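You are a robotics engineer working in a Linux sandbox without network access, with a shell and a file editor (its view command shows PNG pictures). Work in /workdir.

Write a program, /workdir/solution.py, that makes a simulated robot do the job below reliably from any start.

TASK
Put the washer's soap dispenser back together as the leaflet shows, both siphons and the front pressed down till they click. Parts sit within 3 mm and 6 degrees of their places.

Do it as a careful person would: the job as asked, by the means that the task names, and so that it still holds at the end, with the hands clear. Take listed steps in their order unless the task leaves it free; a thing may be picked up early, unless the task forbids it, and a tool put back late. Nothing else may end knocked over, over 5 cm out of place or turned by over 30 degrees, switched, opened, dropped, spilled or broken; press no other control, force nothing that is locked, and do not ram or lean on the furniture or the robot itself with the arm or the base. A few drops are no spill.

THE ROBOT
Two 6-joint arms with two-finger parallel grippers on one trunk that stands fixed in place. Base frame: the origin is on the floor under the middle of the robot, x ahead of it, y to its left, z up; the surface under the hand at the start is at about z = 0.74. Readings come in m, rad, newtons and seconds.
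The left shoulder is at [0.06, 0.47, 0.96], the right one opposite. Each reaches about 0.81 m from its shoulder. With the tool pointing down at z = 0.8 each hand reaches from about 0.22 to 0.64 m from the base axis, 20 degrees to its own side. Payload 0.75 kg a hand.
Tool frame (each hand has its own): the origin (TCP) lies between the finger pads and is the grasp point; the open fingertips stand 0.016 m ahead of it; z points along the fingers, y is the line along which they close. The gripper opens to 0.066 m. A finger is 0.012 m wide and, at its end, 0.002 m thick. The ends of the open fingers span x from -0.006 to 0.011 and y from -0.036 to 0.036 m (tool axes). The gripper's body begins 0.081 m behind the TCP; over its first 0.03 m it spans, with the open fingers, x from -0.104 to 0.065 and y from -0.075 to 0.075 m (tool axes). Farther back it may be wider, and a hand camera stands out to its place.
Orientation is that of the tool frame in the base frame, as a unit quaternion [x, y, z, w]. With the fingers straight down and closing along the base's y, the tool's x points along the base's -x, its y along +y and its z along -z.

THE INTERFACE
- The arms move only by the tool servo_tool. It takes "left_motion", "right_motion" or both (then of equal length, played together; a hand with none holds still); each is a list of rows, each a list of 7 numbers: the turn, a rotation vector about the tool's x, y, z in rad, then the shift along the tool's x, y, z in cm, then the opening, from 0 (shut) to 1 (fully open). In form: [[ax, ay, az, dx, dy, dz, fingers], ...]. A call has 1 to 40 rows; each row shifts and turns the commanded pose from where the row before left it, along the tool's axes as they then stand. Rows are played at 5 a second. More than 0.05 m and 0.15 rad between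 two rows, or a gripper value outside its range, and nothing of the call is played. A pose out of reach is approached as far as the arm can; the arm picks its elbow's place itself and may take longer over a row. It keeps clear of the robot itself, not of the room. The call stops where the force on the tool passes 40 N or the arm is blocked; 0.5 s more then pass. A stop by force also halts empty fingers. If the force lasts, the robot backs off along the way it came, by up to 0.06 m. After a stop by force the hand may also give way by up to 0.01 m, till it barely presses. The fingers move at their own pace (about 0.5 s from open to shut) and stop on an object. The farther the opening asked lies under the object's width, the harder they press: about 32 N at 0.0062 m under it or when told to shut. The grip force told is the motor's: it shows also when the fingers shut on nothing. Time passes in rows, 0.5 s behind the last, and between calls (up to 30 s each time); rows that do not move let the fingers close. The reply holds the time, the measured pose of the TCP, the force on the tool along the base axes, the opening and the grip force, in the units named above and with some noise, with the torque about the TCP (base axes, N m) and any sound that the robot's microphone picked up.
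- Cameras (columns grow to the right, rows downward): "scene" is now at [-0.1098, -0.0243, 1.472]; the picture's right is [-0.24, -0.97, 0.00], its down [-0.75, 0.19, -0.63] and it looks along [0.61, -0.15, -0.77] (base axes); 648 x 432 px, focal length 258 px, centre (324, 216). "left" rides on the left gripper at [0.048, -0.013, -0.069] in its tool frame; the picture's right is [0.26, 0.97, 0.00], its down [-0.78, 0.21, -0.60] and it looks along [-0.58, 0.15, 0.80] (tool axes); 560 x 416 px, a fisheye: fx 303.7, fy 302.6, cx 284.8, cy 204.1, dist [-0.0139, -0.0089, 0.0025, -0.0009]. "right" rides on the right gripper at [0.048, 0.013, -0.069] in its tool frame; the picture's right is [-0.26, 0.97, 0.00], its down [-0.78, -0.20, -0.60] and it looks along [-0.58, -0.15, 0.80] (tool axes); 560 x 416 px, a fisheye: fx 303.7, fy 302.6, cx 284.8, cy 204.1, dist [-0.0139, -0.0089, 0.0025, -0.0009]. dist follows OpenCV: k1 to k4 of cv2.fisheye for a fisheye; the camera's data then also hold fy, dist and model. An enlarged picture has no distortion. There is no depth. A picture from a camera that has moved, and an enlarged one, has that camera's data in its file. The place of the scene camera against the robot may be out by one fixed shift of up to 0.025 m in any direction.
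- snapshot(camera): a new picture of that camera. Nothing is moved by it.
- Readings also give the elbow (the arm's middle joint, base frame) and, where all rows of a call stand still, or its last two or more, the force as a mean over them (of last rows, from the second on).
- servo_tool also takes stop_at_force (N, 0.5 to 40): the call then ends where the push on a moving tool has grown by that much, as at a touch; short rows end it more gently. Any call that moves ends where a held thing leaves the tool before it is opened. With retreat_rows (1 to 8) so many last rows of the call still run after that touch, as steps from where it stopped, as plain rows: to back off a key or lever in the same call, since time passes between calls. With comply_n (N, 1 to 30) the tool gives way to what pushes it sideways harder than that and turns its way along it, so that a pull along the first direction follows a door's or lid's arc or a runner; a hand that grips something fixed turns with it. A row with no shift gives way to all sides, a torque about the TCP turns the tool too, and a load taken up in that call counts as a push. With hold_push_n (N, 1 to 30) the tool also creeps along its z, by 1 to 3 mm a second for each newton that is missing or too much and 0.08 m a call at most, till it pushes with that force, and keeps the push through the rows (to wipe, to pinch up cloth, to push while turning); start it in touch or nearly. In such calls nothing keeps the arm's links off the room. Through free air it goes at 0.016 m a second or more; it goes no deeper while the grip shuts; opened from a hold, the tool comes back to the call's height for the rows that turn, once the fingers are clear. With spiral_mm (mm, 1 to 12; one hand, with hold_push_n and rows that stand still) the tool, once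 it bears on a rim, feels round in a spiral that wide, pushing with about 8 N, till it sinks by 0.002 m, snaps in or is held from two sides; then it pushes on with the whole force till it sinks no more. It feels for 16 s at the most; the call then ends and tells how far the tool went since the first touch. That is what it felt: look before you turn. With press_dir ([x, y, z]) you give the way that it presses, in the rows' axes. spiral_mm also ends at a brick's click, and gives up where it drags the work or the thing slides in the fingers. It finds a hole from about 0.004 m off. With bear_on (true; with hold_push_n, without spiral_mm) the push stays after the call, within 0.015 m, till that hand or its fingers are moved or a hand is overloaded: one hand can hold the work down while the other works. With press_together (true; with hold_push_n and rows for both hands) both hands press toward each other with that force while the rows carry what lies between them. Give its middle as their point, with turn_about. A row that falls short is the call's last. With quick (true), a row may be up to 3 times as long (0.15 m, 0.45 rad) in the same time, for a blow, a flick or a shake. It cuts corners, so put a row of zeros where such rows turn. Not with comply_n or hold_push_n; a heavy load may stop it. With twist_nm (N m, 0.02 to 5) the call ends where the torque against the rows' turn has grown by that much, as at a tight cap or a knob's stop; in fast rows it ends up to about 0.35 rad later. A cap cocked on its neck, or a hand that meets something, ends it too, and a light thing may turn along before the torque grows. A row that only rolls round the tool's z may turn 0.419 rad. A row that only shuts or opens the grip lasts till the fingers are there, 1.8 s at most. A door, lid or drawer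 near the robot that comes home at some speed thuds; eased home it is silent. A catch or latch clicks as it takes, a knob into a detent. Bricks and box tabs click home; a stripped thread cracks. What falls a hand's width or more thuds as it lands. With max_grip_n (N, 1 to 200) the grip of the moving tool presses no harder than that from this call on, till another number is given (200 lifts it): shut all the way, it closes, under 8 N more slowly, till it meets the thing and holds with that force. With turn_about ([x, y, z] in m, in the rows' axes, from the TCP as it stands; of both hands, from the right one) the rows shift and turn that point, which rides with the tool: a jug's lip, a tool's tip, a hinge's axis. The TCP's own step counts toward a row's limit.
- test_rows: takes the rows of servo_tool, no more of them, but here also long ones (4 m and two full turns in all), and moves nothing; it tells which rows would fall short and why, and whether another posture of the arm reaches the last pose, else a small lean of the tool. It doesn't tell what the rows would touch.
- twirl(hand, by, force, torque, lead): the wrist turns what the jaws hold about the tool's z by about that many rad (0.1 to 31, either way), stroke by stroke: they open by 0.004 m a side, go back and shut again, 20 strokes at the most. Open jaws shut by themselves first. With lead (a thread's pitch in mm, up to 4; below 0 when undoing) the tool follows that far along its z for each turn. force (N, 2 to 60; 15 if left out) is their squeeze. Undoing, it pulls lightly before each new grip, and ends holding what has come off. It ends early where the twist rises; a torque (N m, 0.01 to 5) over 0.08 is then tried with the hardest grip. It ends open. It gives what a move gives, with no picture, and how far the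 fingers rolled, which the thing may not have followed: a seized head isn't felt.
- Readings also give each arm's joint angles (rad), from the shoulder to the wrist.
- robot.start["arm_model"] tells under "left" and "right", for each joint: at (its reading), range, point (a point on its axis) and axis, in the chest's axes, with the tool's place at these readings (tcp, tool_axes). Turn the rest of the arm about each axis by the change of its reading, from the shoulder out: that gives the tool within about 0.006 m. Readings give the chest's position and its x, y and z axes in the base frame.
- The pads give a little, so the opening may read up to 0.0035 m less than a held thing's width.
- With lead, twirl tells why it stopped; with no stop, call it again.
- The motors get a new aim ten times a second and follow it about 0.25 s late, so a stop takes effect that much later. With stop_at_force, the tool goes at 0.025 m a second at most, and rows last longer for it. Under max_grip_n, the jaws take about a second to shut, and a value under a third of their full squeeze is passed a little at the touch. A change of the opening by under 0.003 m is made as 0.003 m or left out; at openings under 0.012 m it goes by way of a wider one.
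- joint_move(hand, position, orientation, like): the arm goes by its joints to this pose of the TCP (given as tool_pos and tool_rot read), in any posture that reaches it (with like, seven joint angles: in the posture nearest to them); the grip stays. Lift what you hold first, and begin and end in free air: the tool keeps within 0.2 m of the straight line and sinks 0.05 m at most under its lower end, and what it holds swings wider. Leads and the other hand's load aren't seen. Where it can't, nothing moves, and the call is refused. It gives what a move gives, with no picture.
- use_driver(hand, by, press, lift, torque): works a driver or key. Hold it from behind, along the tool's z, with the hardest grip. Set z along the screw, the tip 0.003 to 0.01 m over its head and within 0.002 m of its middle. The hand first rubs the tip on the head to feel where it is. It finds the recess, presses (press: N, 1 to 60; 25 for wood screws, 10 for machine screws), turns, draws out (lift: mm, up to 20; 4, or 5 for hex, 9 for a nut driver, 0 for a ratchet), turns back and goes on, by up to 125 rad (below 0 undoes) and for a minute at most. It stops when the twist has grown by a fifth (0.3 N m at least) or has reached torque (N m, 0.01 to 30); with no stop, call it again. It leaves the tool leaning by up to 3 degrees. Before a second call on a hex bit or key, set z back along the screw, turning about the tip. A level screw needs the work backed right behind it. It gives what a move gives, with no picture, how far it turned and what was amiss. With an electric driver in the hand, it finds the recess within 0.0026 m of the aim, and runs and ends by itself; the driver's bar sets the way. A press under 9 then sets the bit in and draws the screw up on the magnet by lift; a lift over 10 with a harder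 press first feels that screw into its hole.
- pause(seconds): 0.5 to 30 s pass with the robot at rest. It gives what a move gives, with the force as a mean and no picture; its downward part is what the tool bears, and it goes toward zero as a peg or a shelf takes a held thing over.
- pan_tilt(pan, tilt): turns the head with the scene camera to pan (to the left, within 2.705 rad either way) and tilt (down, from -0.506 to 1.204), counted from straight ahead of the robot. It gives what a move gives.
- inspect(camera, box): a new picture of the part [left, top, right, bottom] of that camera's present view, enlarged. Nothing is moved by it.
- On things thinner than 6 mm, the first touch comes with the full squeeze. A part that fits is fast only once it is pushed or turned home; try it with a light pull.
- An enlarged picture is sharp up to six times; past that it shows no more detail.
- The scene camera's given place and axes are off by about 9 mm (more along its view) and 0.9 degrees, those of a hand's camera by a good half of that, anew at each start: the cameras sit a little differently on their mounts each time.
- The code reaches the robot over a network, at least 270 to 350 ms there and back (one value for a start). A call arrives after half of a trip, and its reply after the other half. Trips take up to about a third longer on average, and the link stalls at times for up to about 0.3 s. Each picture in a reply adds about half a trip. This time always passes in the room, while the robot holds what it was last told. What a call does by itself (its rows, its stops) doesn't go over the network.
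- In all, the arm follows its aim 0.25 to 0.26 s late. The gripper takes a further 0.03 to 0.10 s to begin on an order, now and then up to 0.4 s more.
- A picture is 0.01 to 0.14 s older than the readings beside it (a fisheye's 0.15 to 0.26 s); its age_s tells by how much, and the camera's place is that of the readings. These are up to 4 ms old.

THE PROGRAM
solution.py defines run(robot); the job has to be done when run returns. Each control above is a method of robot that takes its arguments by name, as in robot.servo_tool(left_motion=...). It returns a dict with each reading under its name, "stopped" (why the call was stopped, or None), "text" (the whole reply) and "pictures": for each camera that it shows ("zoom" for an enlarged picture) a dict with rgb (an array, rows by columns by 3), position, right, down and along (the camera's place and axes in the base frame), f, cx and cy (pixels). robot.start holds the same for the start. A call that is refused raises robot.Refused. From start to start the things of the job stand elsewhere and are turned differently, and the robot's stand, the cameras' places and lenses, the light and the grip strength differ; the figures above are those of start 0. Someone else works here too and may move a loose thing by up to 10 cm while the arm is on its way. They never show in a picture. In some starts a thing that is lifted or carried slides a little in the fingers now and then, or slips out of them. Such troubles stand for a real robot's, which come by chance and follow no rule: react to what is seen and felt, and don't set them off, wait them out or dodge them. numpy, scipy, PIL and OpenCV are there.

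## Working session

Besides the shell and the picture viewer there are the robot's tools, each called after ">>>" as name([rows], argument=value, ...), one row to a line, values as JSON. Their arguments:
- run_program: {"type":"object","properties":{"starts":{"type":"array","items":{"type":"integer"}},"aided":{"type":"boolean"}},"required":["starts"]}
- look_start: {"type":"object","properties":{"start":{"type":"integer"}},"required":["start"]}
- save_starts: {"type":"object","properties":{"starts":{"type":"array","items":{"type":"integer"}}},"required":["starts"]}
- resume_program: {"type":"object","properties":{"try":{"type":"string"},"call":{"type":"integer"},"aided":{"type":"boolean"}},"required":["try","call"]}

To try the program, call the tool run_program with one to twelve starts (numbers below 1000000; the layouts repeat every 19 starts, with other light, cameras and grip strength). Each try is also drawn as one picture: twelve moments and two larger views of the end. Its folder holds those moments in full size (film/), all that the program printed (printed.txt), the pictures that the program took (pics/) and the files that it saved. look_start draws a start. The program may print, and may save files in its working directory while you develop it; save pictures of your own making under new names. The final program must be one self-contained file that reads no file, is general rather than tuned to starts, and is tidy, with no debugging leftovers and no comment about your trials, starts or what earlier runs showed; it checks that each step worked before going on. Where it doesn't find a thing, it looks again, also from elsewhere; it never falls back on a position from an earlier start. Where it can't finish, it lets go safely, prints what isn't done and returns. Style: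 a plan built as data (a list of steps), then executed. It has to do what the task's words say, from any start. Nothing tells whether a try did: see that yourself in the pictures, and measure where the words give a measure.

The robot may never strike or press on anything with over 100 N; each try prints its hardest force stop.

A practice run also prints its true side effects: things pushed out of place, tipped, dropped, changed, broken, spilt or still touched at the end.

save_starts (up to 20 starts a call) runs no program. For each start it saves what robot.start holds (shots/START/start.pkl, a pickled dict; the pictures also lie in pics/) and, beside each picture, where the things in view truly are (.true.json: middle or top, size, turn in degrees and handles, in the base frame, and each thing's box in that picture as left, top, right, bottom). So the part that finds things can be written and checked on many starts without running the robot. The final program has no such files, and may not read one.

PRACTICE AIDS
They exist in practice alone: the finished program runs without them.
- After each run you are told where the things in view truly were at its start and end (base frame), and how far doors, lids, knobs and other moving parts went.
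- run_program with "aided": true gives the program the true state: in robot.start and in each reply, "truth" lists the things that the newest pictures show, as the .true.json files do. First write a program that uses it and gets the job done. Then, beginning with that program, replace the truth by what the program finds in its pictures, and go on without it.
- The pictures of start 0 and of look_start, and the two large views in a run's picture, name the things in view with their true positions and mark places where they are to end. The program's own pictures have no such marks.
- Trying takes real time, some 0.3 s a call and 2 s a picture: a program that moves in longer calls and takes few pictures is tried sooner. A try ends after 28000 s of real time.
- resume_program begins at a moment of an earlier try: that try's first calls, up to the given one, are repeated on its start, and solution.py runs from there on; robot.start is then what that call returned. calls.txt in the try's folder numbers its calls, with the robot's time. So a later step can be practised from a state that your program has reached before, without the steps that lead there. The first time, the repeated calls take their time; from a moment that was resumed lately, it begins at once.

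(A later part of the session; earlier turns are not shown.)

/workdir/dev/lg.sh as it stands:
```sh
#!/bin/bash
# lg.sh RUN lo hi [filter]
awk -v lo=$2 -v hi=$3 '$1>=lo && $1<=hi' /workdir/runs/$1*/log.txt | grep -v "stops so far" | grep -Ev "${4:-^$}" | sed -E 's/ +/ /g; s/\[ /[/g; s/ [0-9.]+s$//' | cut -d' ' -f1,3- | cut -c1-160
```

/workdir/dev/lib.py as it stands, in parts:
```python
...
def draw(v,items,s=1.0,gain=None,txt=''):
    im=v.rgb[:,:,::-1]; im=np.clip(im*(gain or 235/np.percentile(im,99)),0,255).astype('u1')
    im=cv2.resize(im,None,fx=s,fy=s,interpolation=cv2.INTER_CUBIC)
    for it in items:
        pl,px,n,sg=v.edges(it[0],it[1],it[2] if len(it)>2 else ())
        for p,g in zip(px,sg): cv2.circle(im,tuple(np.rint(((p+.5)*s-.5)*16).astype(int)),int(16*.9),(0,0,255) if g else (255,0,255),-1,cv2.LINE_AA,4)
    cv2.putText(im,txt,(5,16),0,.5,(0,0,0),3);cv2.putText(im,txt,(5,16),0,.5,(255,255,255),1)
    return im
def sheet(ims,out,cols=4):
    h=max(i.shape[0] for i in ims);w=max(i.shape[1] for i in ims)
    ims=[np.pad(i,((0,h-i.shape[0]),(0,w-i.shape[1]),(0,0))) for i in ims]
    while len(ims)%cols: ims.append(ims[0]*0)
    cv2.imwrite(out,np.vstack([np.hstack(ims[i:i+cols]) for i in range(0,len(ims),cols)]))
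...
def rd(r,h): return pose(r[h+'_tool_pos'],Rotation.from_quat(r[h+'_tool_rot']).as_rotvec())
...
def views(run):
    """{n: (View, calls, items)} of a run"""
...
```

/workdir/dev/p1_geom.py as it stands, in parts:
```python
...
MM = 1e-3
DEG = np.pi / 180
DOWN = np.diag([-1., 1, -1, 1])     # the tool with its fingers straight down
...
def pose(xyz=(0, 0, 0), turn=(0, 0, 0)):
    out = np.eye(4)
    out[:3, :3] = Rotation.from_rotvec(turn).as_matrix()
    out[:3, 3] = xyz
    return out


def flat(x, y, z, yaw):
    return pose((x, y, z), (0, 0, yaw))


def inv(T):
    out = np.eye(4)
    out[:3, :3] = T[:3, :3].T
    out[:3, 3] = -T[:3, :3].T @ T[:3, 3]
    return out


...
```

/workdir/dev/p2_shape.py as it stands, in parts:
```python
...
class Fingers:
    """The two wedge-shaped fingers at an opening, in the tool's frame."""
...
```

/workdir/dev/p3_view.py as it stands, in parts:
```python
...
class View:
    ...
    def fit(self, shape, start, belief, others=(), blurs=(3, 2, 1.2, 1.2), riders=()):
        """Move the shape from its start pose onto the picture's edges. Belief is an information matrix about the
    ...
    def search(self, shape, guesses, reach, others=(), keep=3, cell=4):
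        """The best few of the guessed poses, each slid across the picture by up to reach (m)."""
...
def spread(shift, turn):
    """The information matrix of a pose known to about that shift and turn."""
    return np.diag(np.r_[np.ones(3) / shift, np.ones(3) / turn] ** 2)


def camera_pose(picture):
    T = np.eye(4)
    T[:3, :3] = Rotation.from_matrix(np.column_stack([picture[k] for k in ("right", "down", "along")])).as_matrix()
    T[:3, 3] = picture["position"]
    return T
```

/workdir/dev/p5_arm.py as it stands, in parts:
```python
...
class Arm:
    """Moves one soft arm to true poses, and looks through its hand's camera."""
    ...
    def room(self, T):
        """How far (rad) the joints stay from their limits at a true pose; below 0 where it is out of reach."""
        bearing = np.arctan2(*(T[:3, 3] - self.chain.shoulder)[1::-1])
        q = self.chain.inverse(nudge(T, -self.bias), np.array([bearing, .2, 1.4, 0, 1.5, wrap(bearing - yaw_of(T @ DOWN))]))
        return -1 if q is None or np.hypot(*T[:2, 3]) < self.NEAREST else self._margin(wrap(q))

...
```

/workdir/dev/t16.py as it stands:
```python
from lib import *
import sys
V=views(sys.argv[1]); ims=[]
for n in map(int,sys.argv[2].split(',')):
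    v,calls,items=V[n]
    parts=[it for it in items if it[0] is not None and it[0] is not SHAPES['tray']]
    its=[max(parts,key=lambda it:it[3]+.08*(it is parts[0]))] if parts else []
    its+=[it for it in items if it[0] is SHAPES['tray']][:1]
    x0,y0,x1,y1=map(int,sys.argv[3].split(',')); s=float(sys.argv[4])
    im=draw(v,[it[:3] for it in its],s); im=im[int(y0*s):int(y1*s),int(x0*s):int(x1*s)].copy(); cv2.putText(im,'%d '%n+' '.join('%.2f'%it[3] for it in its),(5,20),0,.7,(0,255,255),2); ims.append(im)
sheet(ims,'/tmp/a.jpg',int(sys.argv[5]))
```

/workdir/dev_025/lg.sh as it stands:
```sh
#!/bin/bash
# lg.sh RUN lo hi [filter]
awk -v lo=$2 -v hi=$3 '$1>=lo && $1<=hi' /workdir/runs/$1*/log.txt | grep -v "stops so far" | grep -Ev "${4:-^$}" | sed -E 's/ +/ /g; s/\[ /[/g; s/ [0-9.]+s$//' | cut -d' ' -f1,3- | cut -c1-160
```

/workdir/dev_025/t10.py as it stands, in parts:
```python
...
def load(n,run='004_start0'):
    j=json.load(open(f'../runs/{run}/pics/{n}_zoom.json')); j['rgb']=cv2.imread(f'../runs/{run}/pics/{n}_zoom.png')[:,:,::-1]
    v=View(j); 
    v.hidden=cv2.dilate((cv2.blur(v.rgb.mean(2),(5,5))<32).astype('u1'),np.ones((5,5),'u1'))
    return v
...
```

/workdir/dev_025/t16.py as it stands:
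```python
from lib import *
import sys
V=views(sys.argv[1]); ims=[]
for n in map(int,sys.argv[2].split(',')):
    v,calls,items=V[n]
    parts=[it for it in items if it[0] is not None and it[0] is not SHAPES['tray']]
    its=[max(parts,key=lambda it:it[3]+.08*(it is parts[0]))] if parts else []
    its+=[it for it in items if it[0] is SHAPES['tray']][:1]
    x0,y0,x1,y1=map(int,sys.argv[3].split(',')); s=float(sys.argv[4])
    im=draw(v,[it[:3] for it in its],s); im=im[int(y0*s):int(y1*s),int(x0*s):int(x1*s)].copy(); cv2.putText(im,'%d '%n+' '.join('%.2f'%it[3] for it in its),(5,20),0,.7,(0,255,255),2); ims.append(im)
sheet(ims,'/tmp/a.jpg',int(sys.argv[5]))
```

View /tmp/a.jpg

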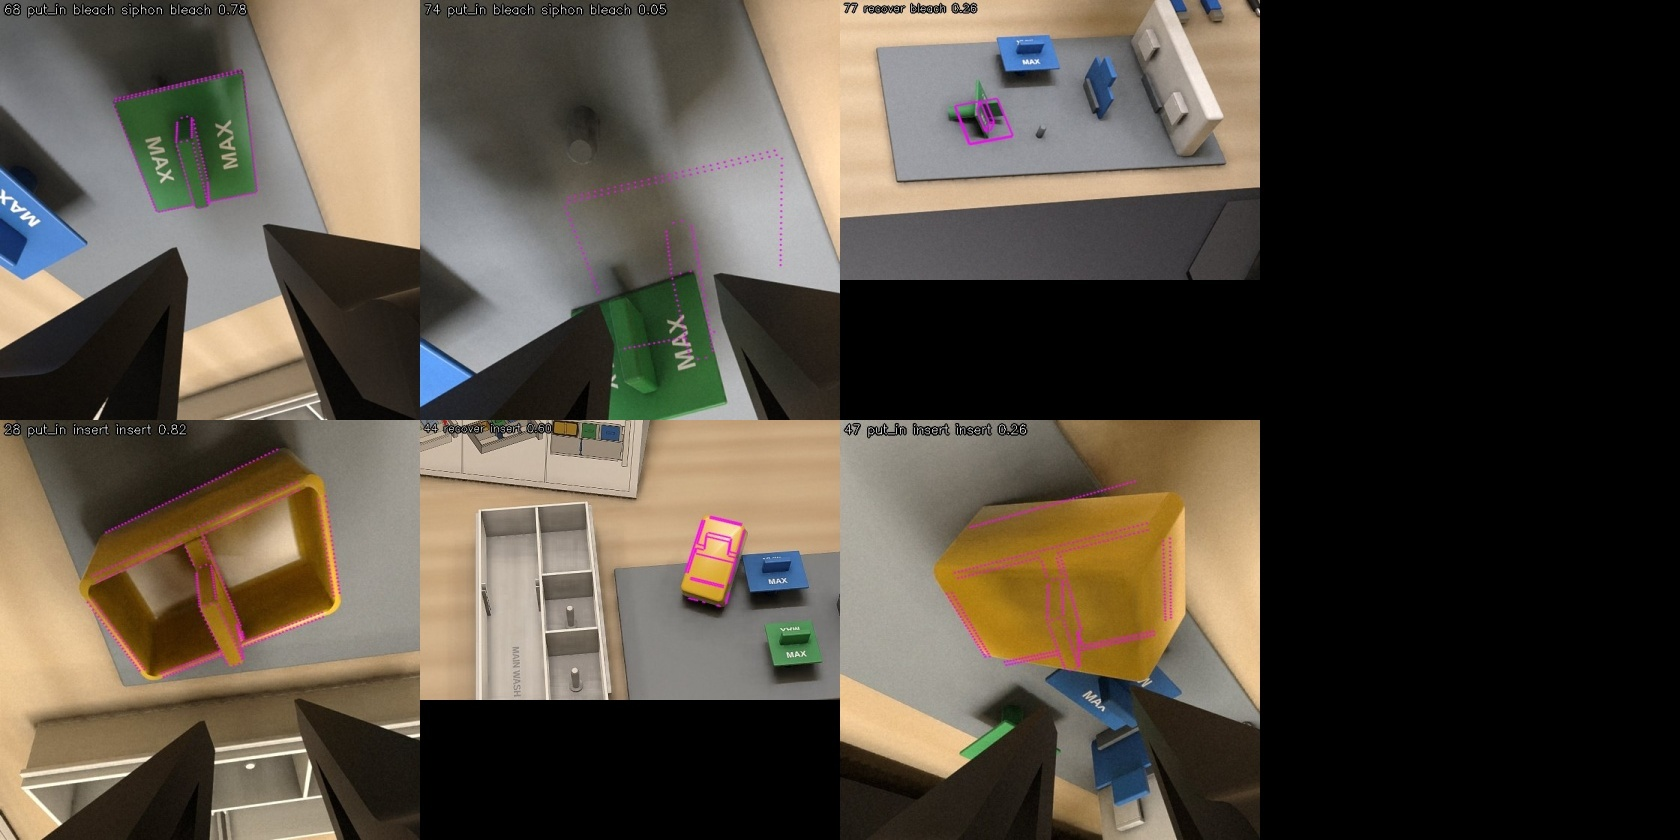

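```bash
cd /workdir; dev/lg.sh 026_start12 136 162 '_bear|grip' | grep -E "choose|==|find tray|TROUB"| cut -c1-140; cd dev; python3 t16.py 026_start12 169,173,176 100,0,800,520 .8 3
```

```text
136 == put_in divider
136 choose room -1.00 hold (1.1 0.0 64.1) yaw 0.0 tilt 15.0
137 == bring_tray
139 find tray q0.68 m10.9 (371.5 73.8 737.9) yaw -179.4 tilt 1.0 d [3.9 2.2 1.4] mm [0.8 -1.4 -1.6] deg
142 find tray q0.65 m9.7 (369.4 72.9 738.0) yaw -178.1 tilt 0.2 d [-0.1 -0.1 0.3] mm [-0.1 0.1 -0.3] deg
144 find tray q0.61 m8.6 (369.3 72.5 738.2) yaw -178.1 tilt 0.2 d [-0.1 -0.4 0.1] mm [-0. 0. 0.] deg
154 find tray q0.75 m20.2 (376.4 44.7 738.8) yaw 178.5 tilt 1.2 d [4.4 2.1 -1.2] mm [-0.7 -1.7 178.5] deg
154 choose room 0.22 hold (2.3 -0.0 64.4) yaw 180.0 tilt 35.0
```

View /tmp/a.jpg

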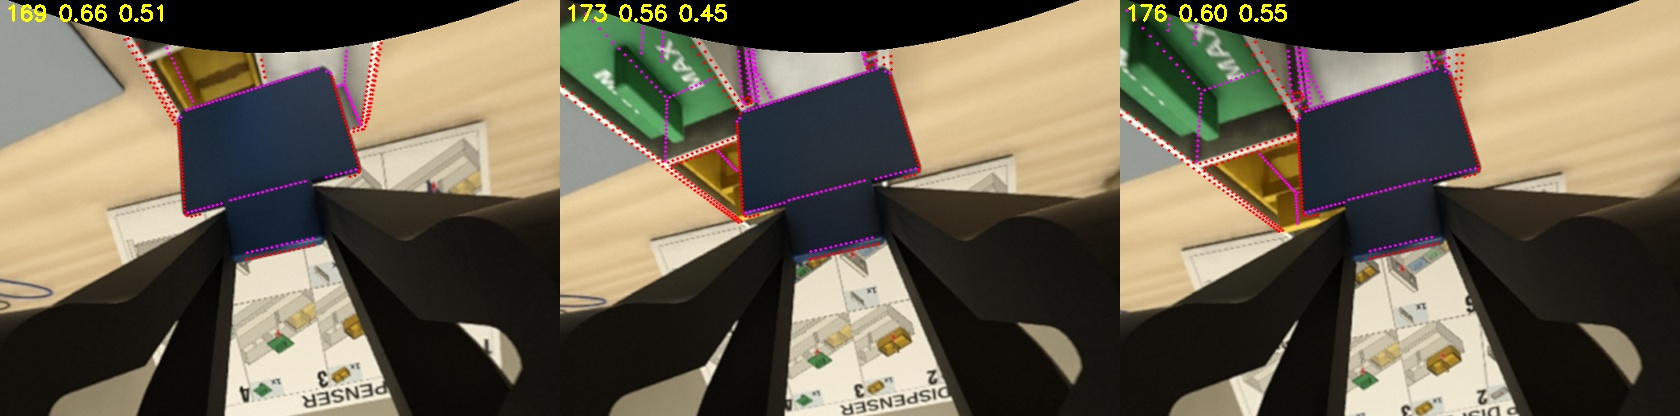

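```bash
cd /workdir/dev; cat > t21.py <<'E'
from lib import *
import sys
ims=[]
for run in sys.argv[1:]:
    V=views(run); st=pickle.load(open(glob.glob('/workdir/runs/'+run)[0]+'/start.pkl','rb'))
    for n,side in zip(sorted(V)[:2],('left','right')):
        v=V[n][0]; eye=inv(rd(st,side))@camera_pose(st['pictures'][side]); fingers=Fingers(st[side+'_width'])
        out=[]
        for zs,reach,keep in ((np.arange(-12,13,4),16,4),(np.arange(-16,17,4),22,10)):
            guesses=[inv(eye)@pose((0,0,z)) for z in zs*MM]
            fits=[v.fit(fingers,T,spread(5*MM,.3*DEG),blurs=(4,3,2,1.2)) for T in v.search(fingers,guesses,reach*MM,keep=keep)]
            b=max(fits,key=lambda f:f.merit); out.append('q%.2f %s'%(b.quality,(inv(b.T)[:3,3]-eye[:3,3])*1e3))
        print(run,side,*out)
        if b.quality<.7: ims.append(draw(v,[(fingers,b.T)],1))
if ims: sheet(ims[:3],'/tmp/a.jpg',3)
E
python3 t21.py 026_start15 026_start8 026_start12 026_start13 026_start16 026_start17 026_start18 026_start19 025_start5 025_start9 025_start10 025_start11
```

```text
026_start15 left q0.69 [-9.71  1.78  8.27] q0.69 [-9.7   1.79  8.26]
026_start15 right q0.85 [ 6.42  1.25 -3.08] q0.85 [ 6.44  1.24 -3.12]
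026_start8 left q0.75 [-4.88  0.4  10.96] q0.75 [-4.88  0.39 10.96]
026_start8 right q0.85 [ 0.43 -4.54  4.46] q0.85 [ 0.43 -4.54  4.46]
026_start12 left q0.71 [-1.76 -0.95  4.73] q0.71 [-1.76 -0.95  4.73]
026_start12 right q0.78 [-8.22 -5.94  2.26] q0.79 [-8.22 -5.95  2.24]
026_start13 left q0.73 [-3.92 -3.2  -3.94] q0.73 [-3.93 -3.2  -3.94]
026_start13 right q0.85 [-2.64  1.45 -1.02] q0.85 [-2.63  1.43 -1.05]
026_start16 left q0.74 [-3.65 -1.09 -1.99] q0.74 [-3.65 -1.09 -2.  ]
026_start16 right q0.87 [-5.26 -1.8   2.02] q0.87 [-5.25 -1.81  2.  ]
026_start17 left q0.74 [-0.23  3.37  7.45] q0.74 [-0.23  3.37  7.45]
026_start17 right q0.87 [ 6.09 -2.67 -0.23] q0.87 [ 6.1  -2.68 -0.26]
026_start18 left q0.78 [3.93 2.26 5.14] q0.78 [3.95 2.29 5.09]
026_start18 right q0.85 [  6.39  -2.56 -10.53] q0.85 [  6.4   -2.57 -10.55]
026_start19 left q0.82 [ 0.65 -1.53  3.36] q0.82 [ 0.66 -1.52  3.34]
026_start19 right q0.89 [-0.14  5.94  3.94] q0.89 [-0.13  5.94  3.93]
025_start5 left q0.74 [ 1.13  3.39 -2.34] q0.74 [ 1.14  3.41 -2.37]
025_start5 right q0.83 [-4.86 -4.1   1.34] q0.83 [-4.86 -4.09  1.34]
025_start9 left q0.77 [-3.42  2.03  4.21] q0.77 [-3.42  2.03  4.21]
025_start9 right q0.81 [0.9  1.72 1.63] q0.81 [0.9  1.72 1.63]
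025_start10 left q0.75 [-3.42 -1.35  4.51] q0.75 [-3.42 -1.35  4.51]
025_start10 right q0.86 [-5.67 -0.74  6.68] q0.86 [-5.66 -0.75  6.67]
025_start11 left q0.65 [-4.76  3.48 -3.21] q0.65 [-4.76  3.48 -3.21]
025_start11 right q0.87 [ 9.    0.22 -2.75] q0.87 [ 9.    0.22 -2.75]
```

View /tmp/a.jpg

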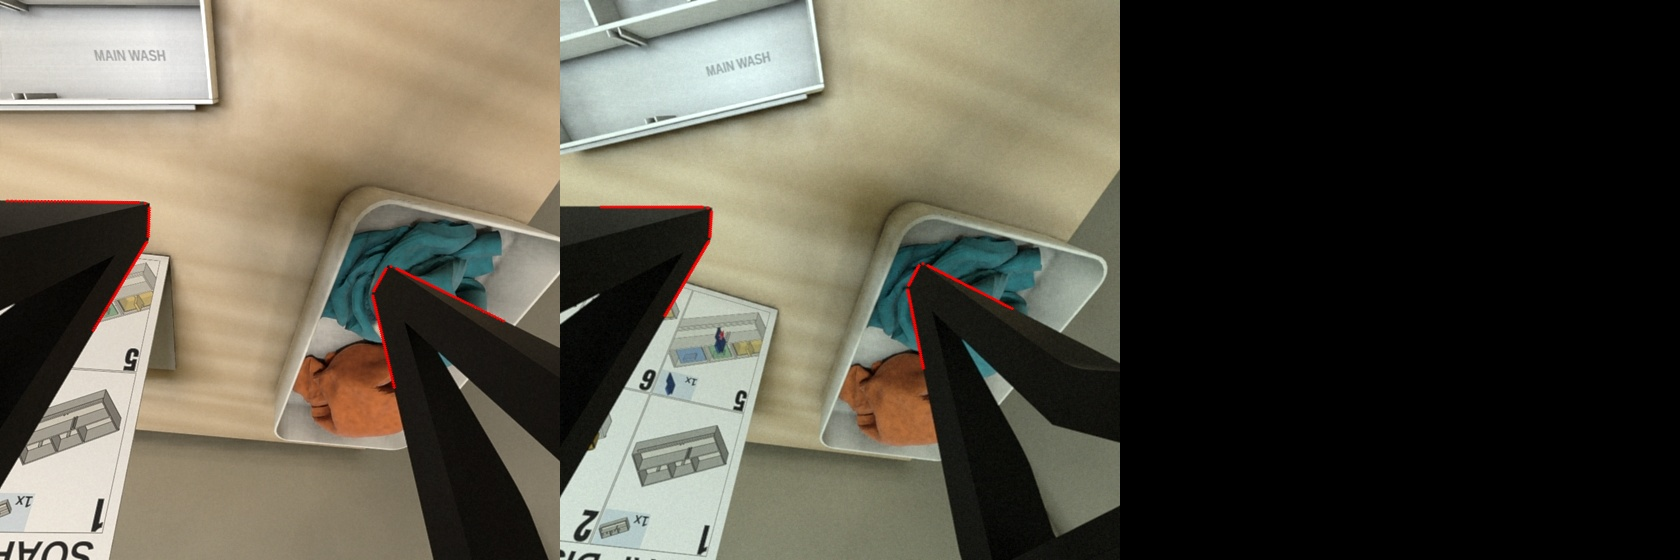

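```bash
cd /workdir/dev; cat > t22.py <<'E'
from lib import *
import time
st=pickle.load(open('/workdir/runs/026_start16/start.pkl','rb'))
class R: start=st
L,Rt=Arm(R,'left'),Arm(R,'right')
print(Rt.chain.limits.T)
t=time.time();n=0
for half in (45,60,75):
  for roll in (-40,-20,0,20):
    out=[]
    for spin in range(0,360,45):
        # right hand pointing down, leaning so that it points to +y, spun about its own axis
        T=pose((.38,-.01,.95))@pose(turn=(0,roll*DEG,0))@pose(turn=(half*DEG,0,0))@DOWN@flat(0,0,0,spin*DEG)
        out.append('%5.2f'%Rt.room(T)); n+=1
    print(half,roll,*out, (T[:3,2]).round(2))
print((time.time()-t)/n)
E
python3 t22.py
```

```text
[[-3.05 -1.82  0.03 -3.05 -1.83 -3.05]
 [ 3.05  1.22  3.11  3.05  2.2   3.05]]
45 -40  1.53  1.24 -0.17  1.37  1.54  1.53  1.53  1.53 [ 0.45  0.71 -0.54]
45 -20  1.39  1.39  1.39  1.22 -0.11  1.39  1.39  1.39 [ 0.24  0.71 -0.66]
45 0  1.22  1.22  1.22  0.80  0.30  1.22  1.22  1.22 [ 0.    0.71 -0.71]
45 20  1.04  1.04  1.04  0.44  0.66  1.04  1.04  1.04 [-0.24  0.71 -0.66]
60 -40  1.55  1.55  1.55  1.55  1.54  1.50 -0.08  1.18 [ 0.32  0.87 -0.38]
60 -20  1.49  1.49  1.49  1.49  1.40 -0.17  1.28  1.49 [ 0.17  0.87 -0.47]
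60 0  1.38  1.38  1.38  1.38  0.32  0.78  1.38  1.38 [ 0.    0.87 -0.5 ]
60 20  1.25  1.26  1.26  1.18 -0.08  1.26  1.25  1.25 [-0.17  0.87 -0.47]
75 -40  1.49  1.49  1.49  1.49  1.49  1.49 -0.04  1.14 [ 0.17  0.97 -0.2 ]
75 -20  1.48  1.48  1.48  1.48  1.48  0.55  0.55  1.48 [ 0.09  0.97 -0.24]
75 0  1.43  1.43  1.43  1.43  1.21 -0.11  1.43  1.43 [ 0.    0.97 -0.26]
75 20  1.35  1.35  1.35  1.35  0.41  0.70  1.35  1.35 [-0.09  0.97 -0.24]
0.0011014690001805623
```

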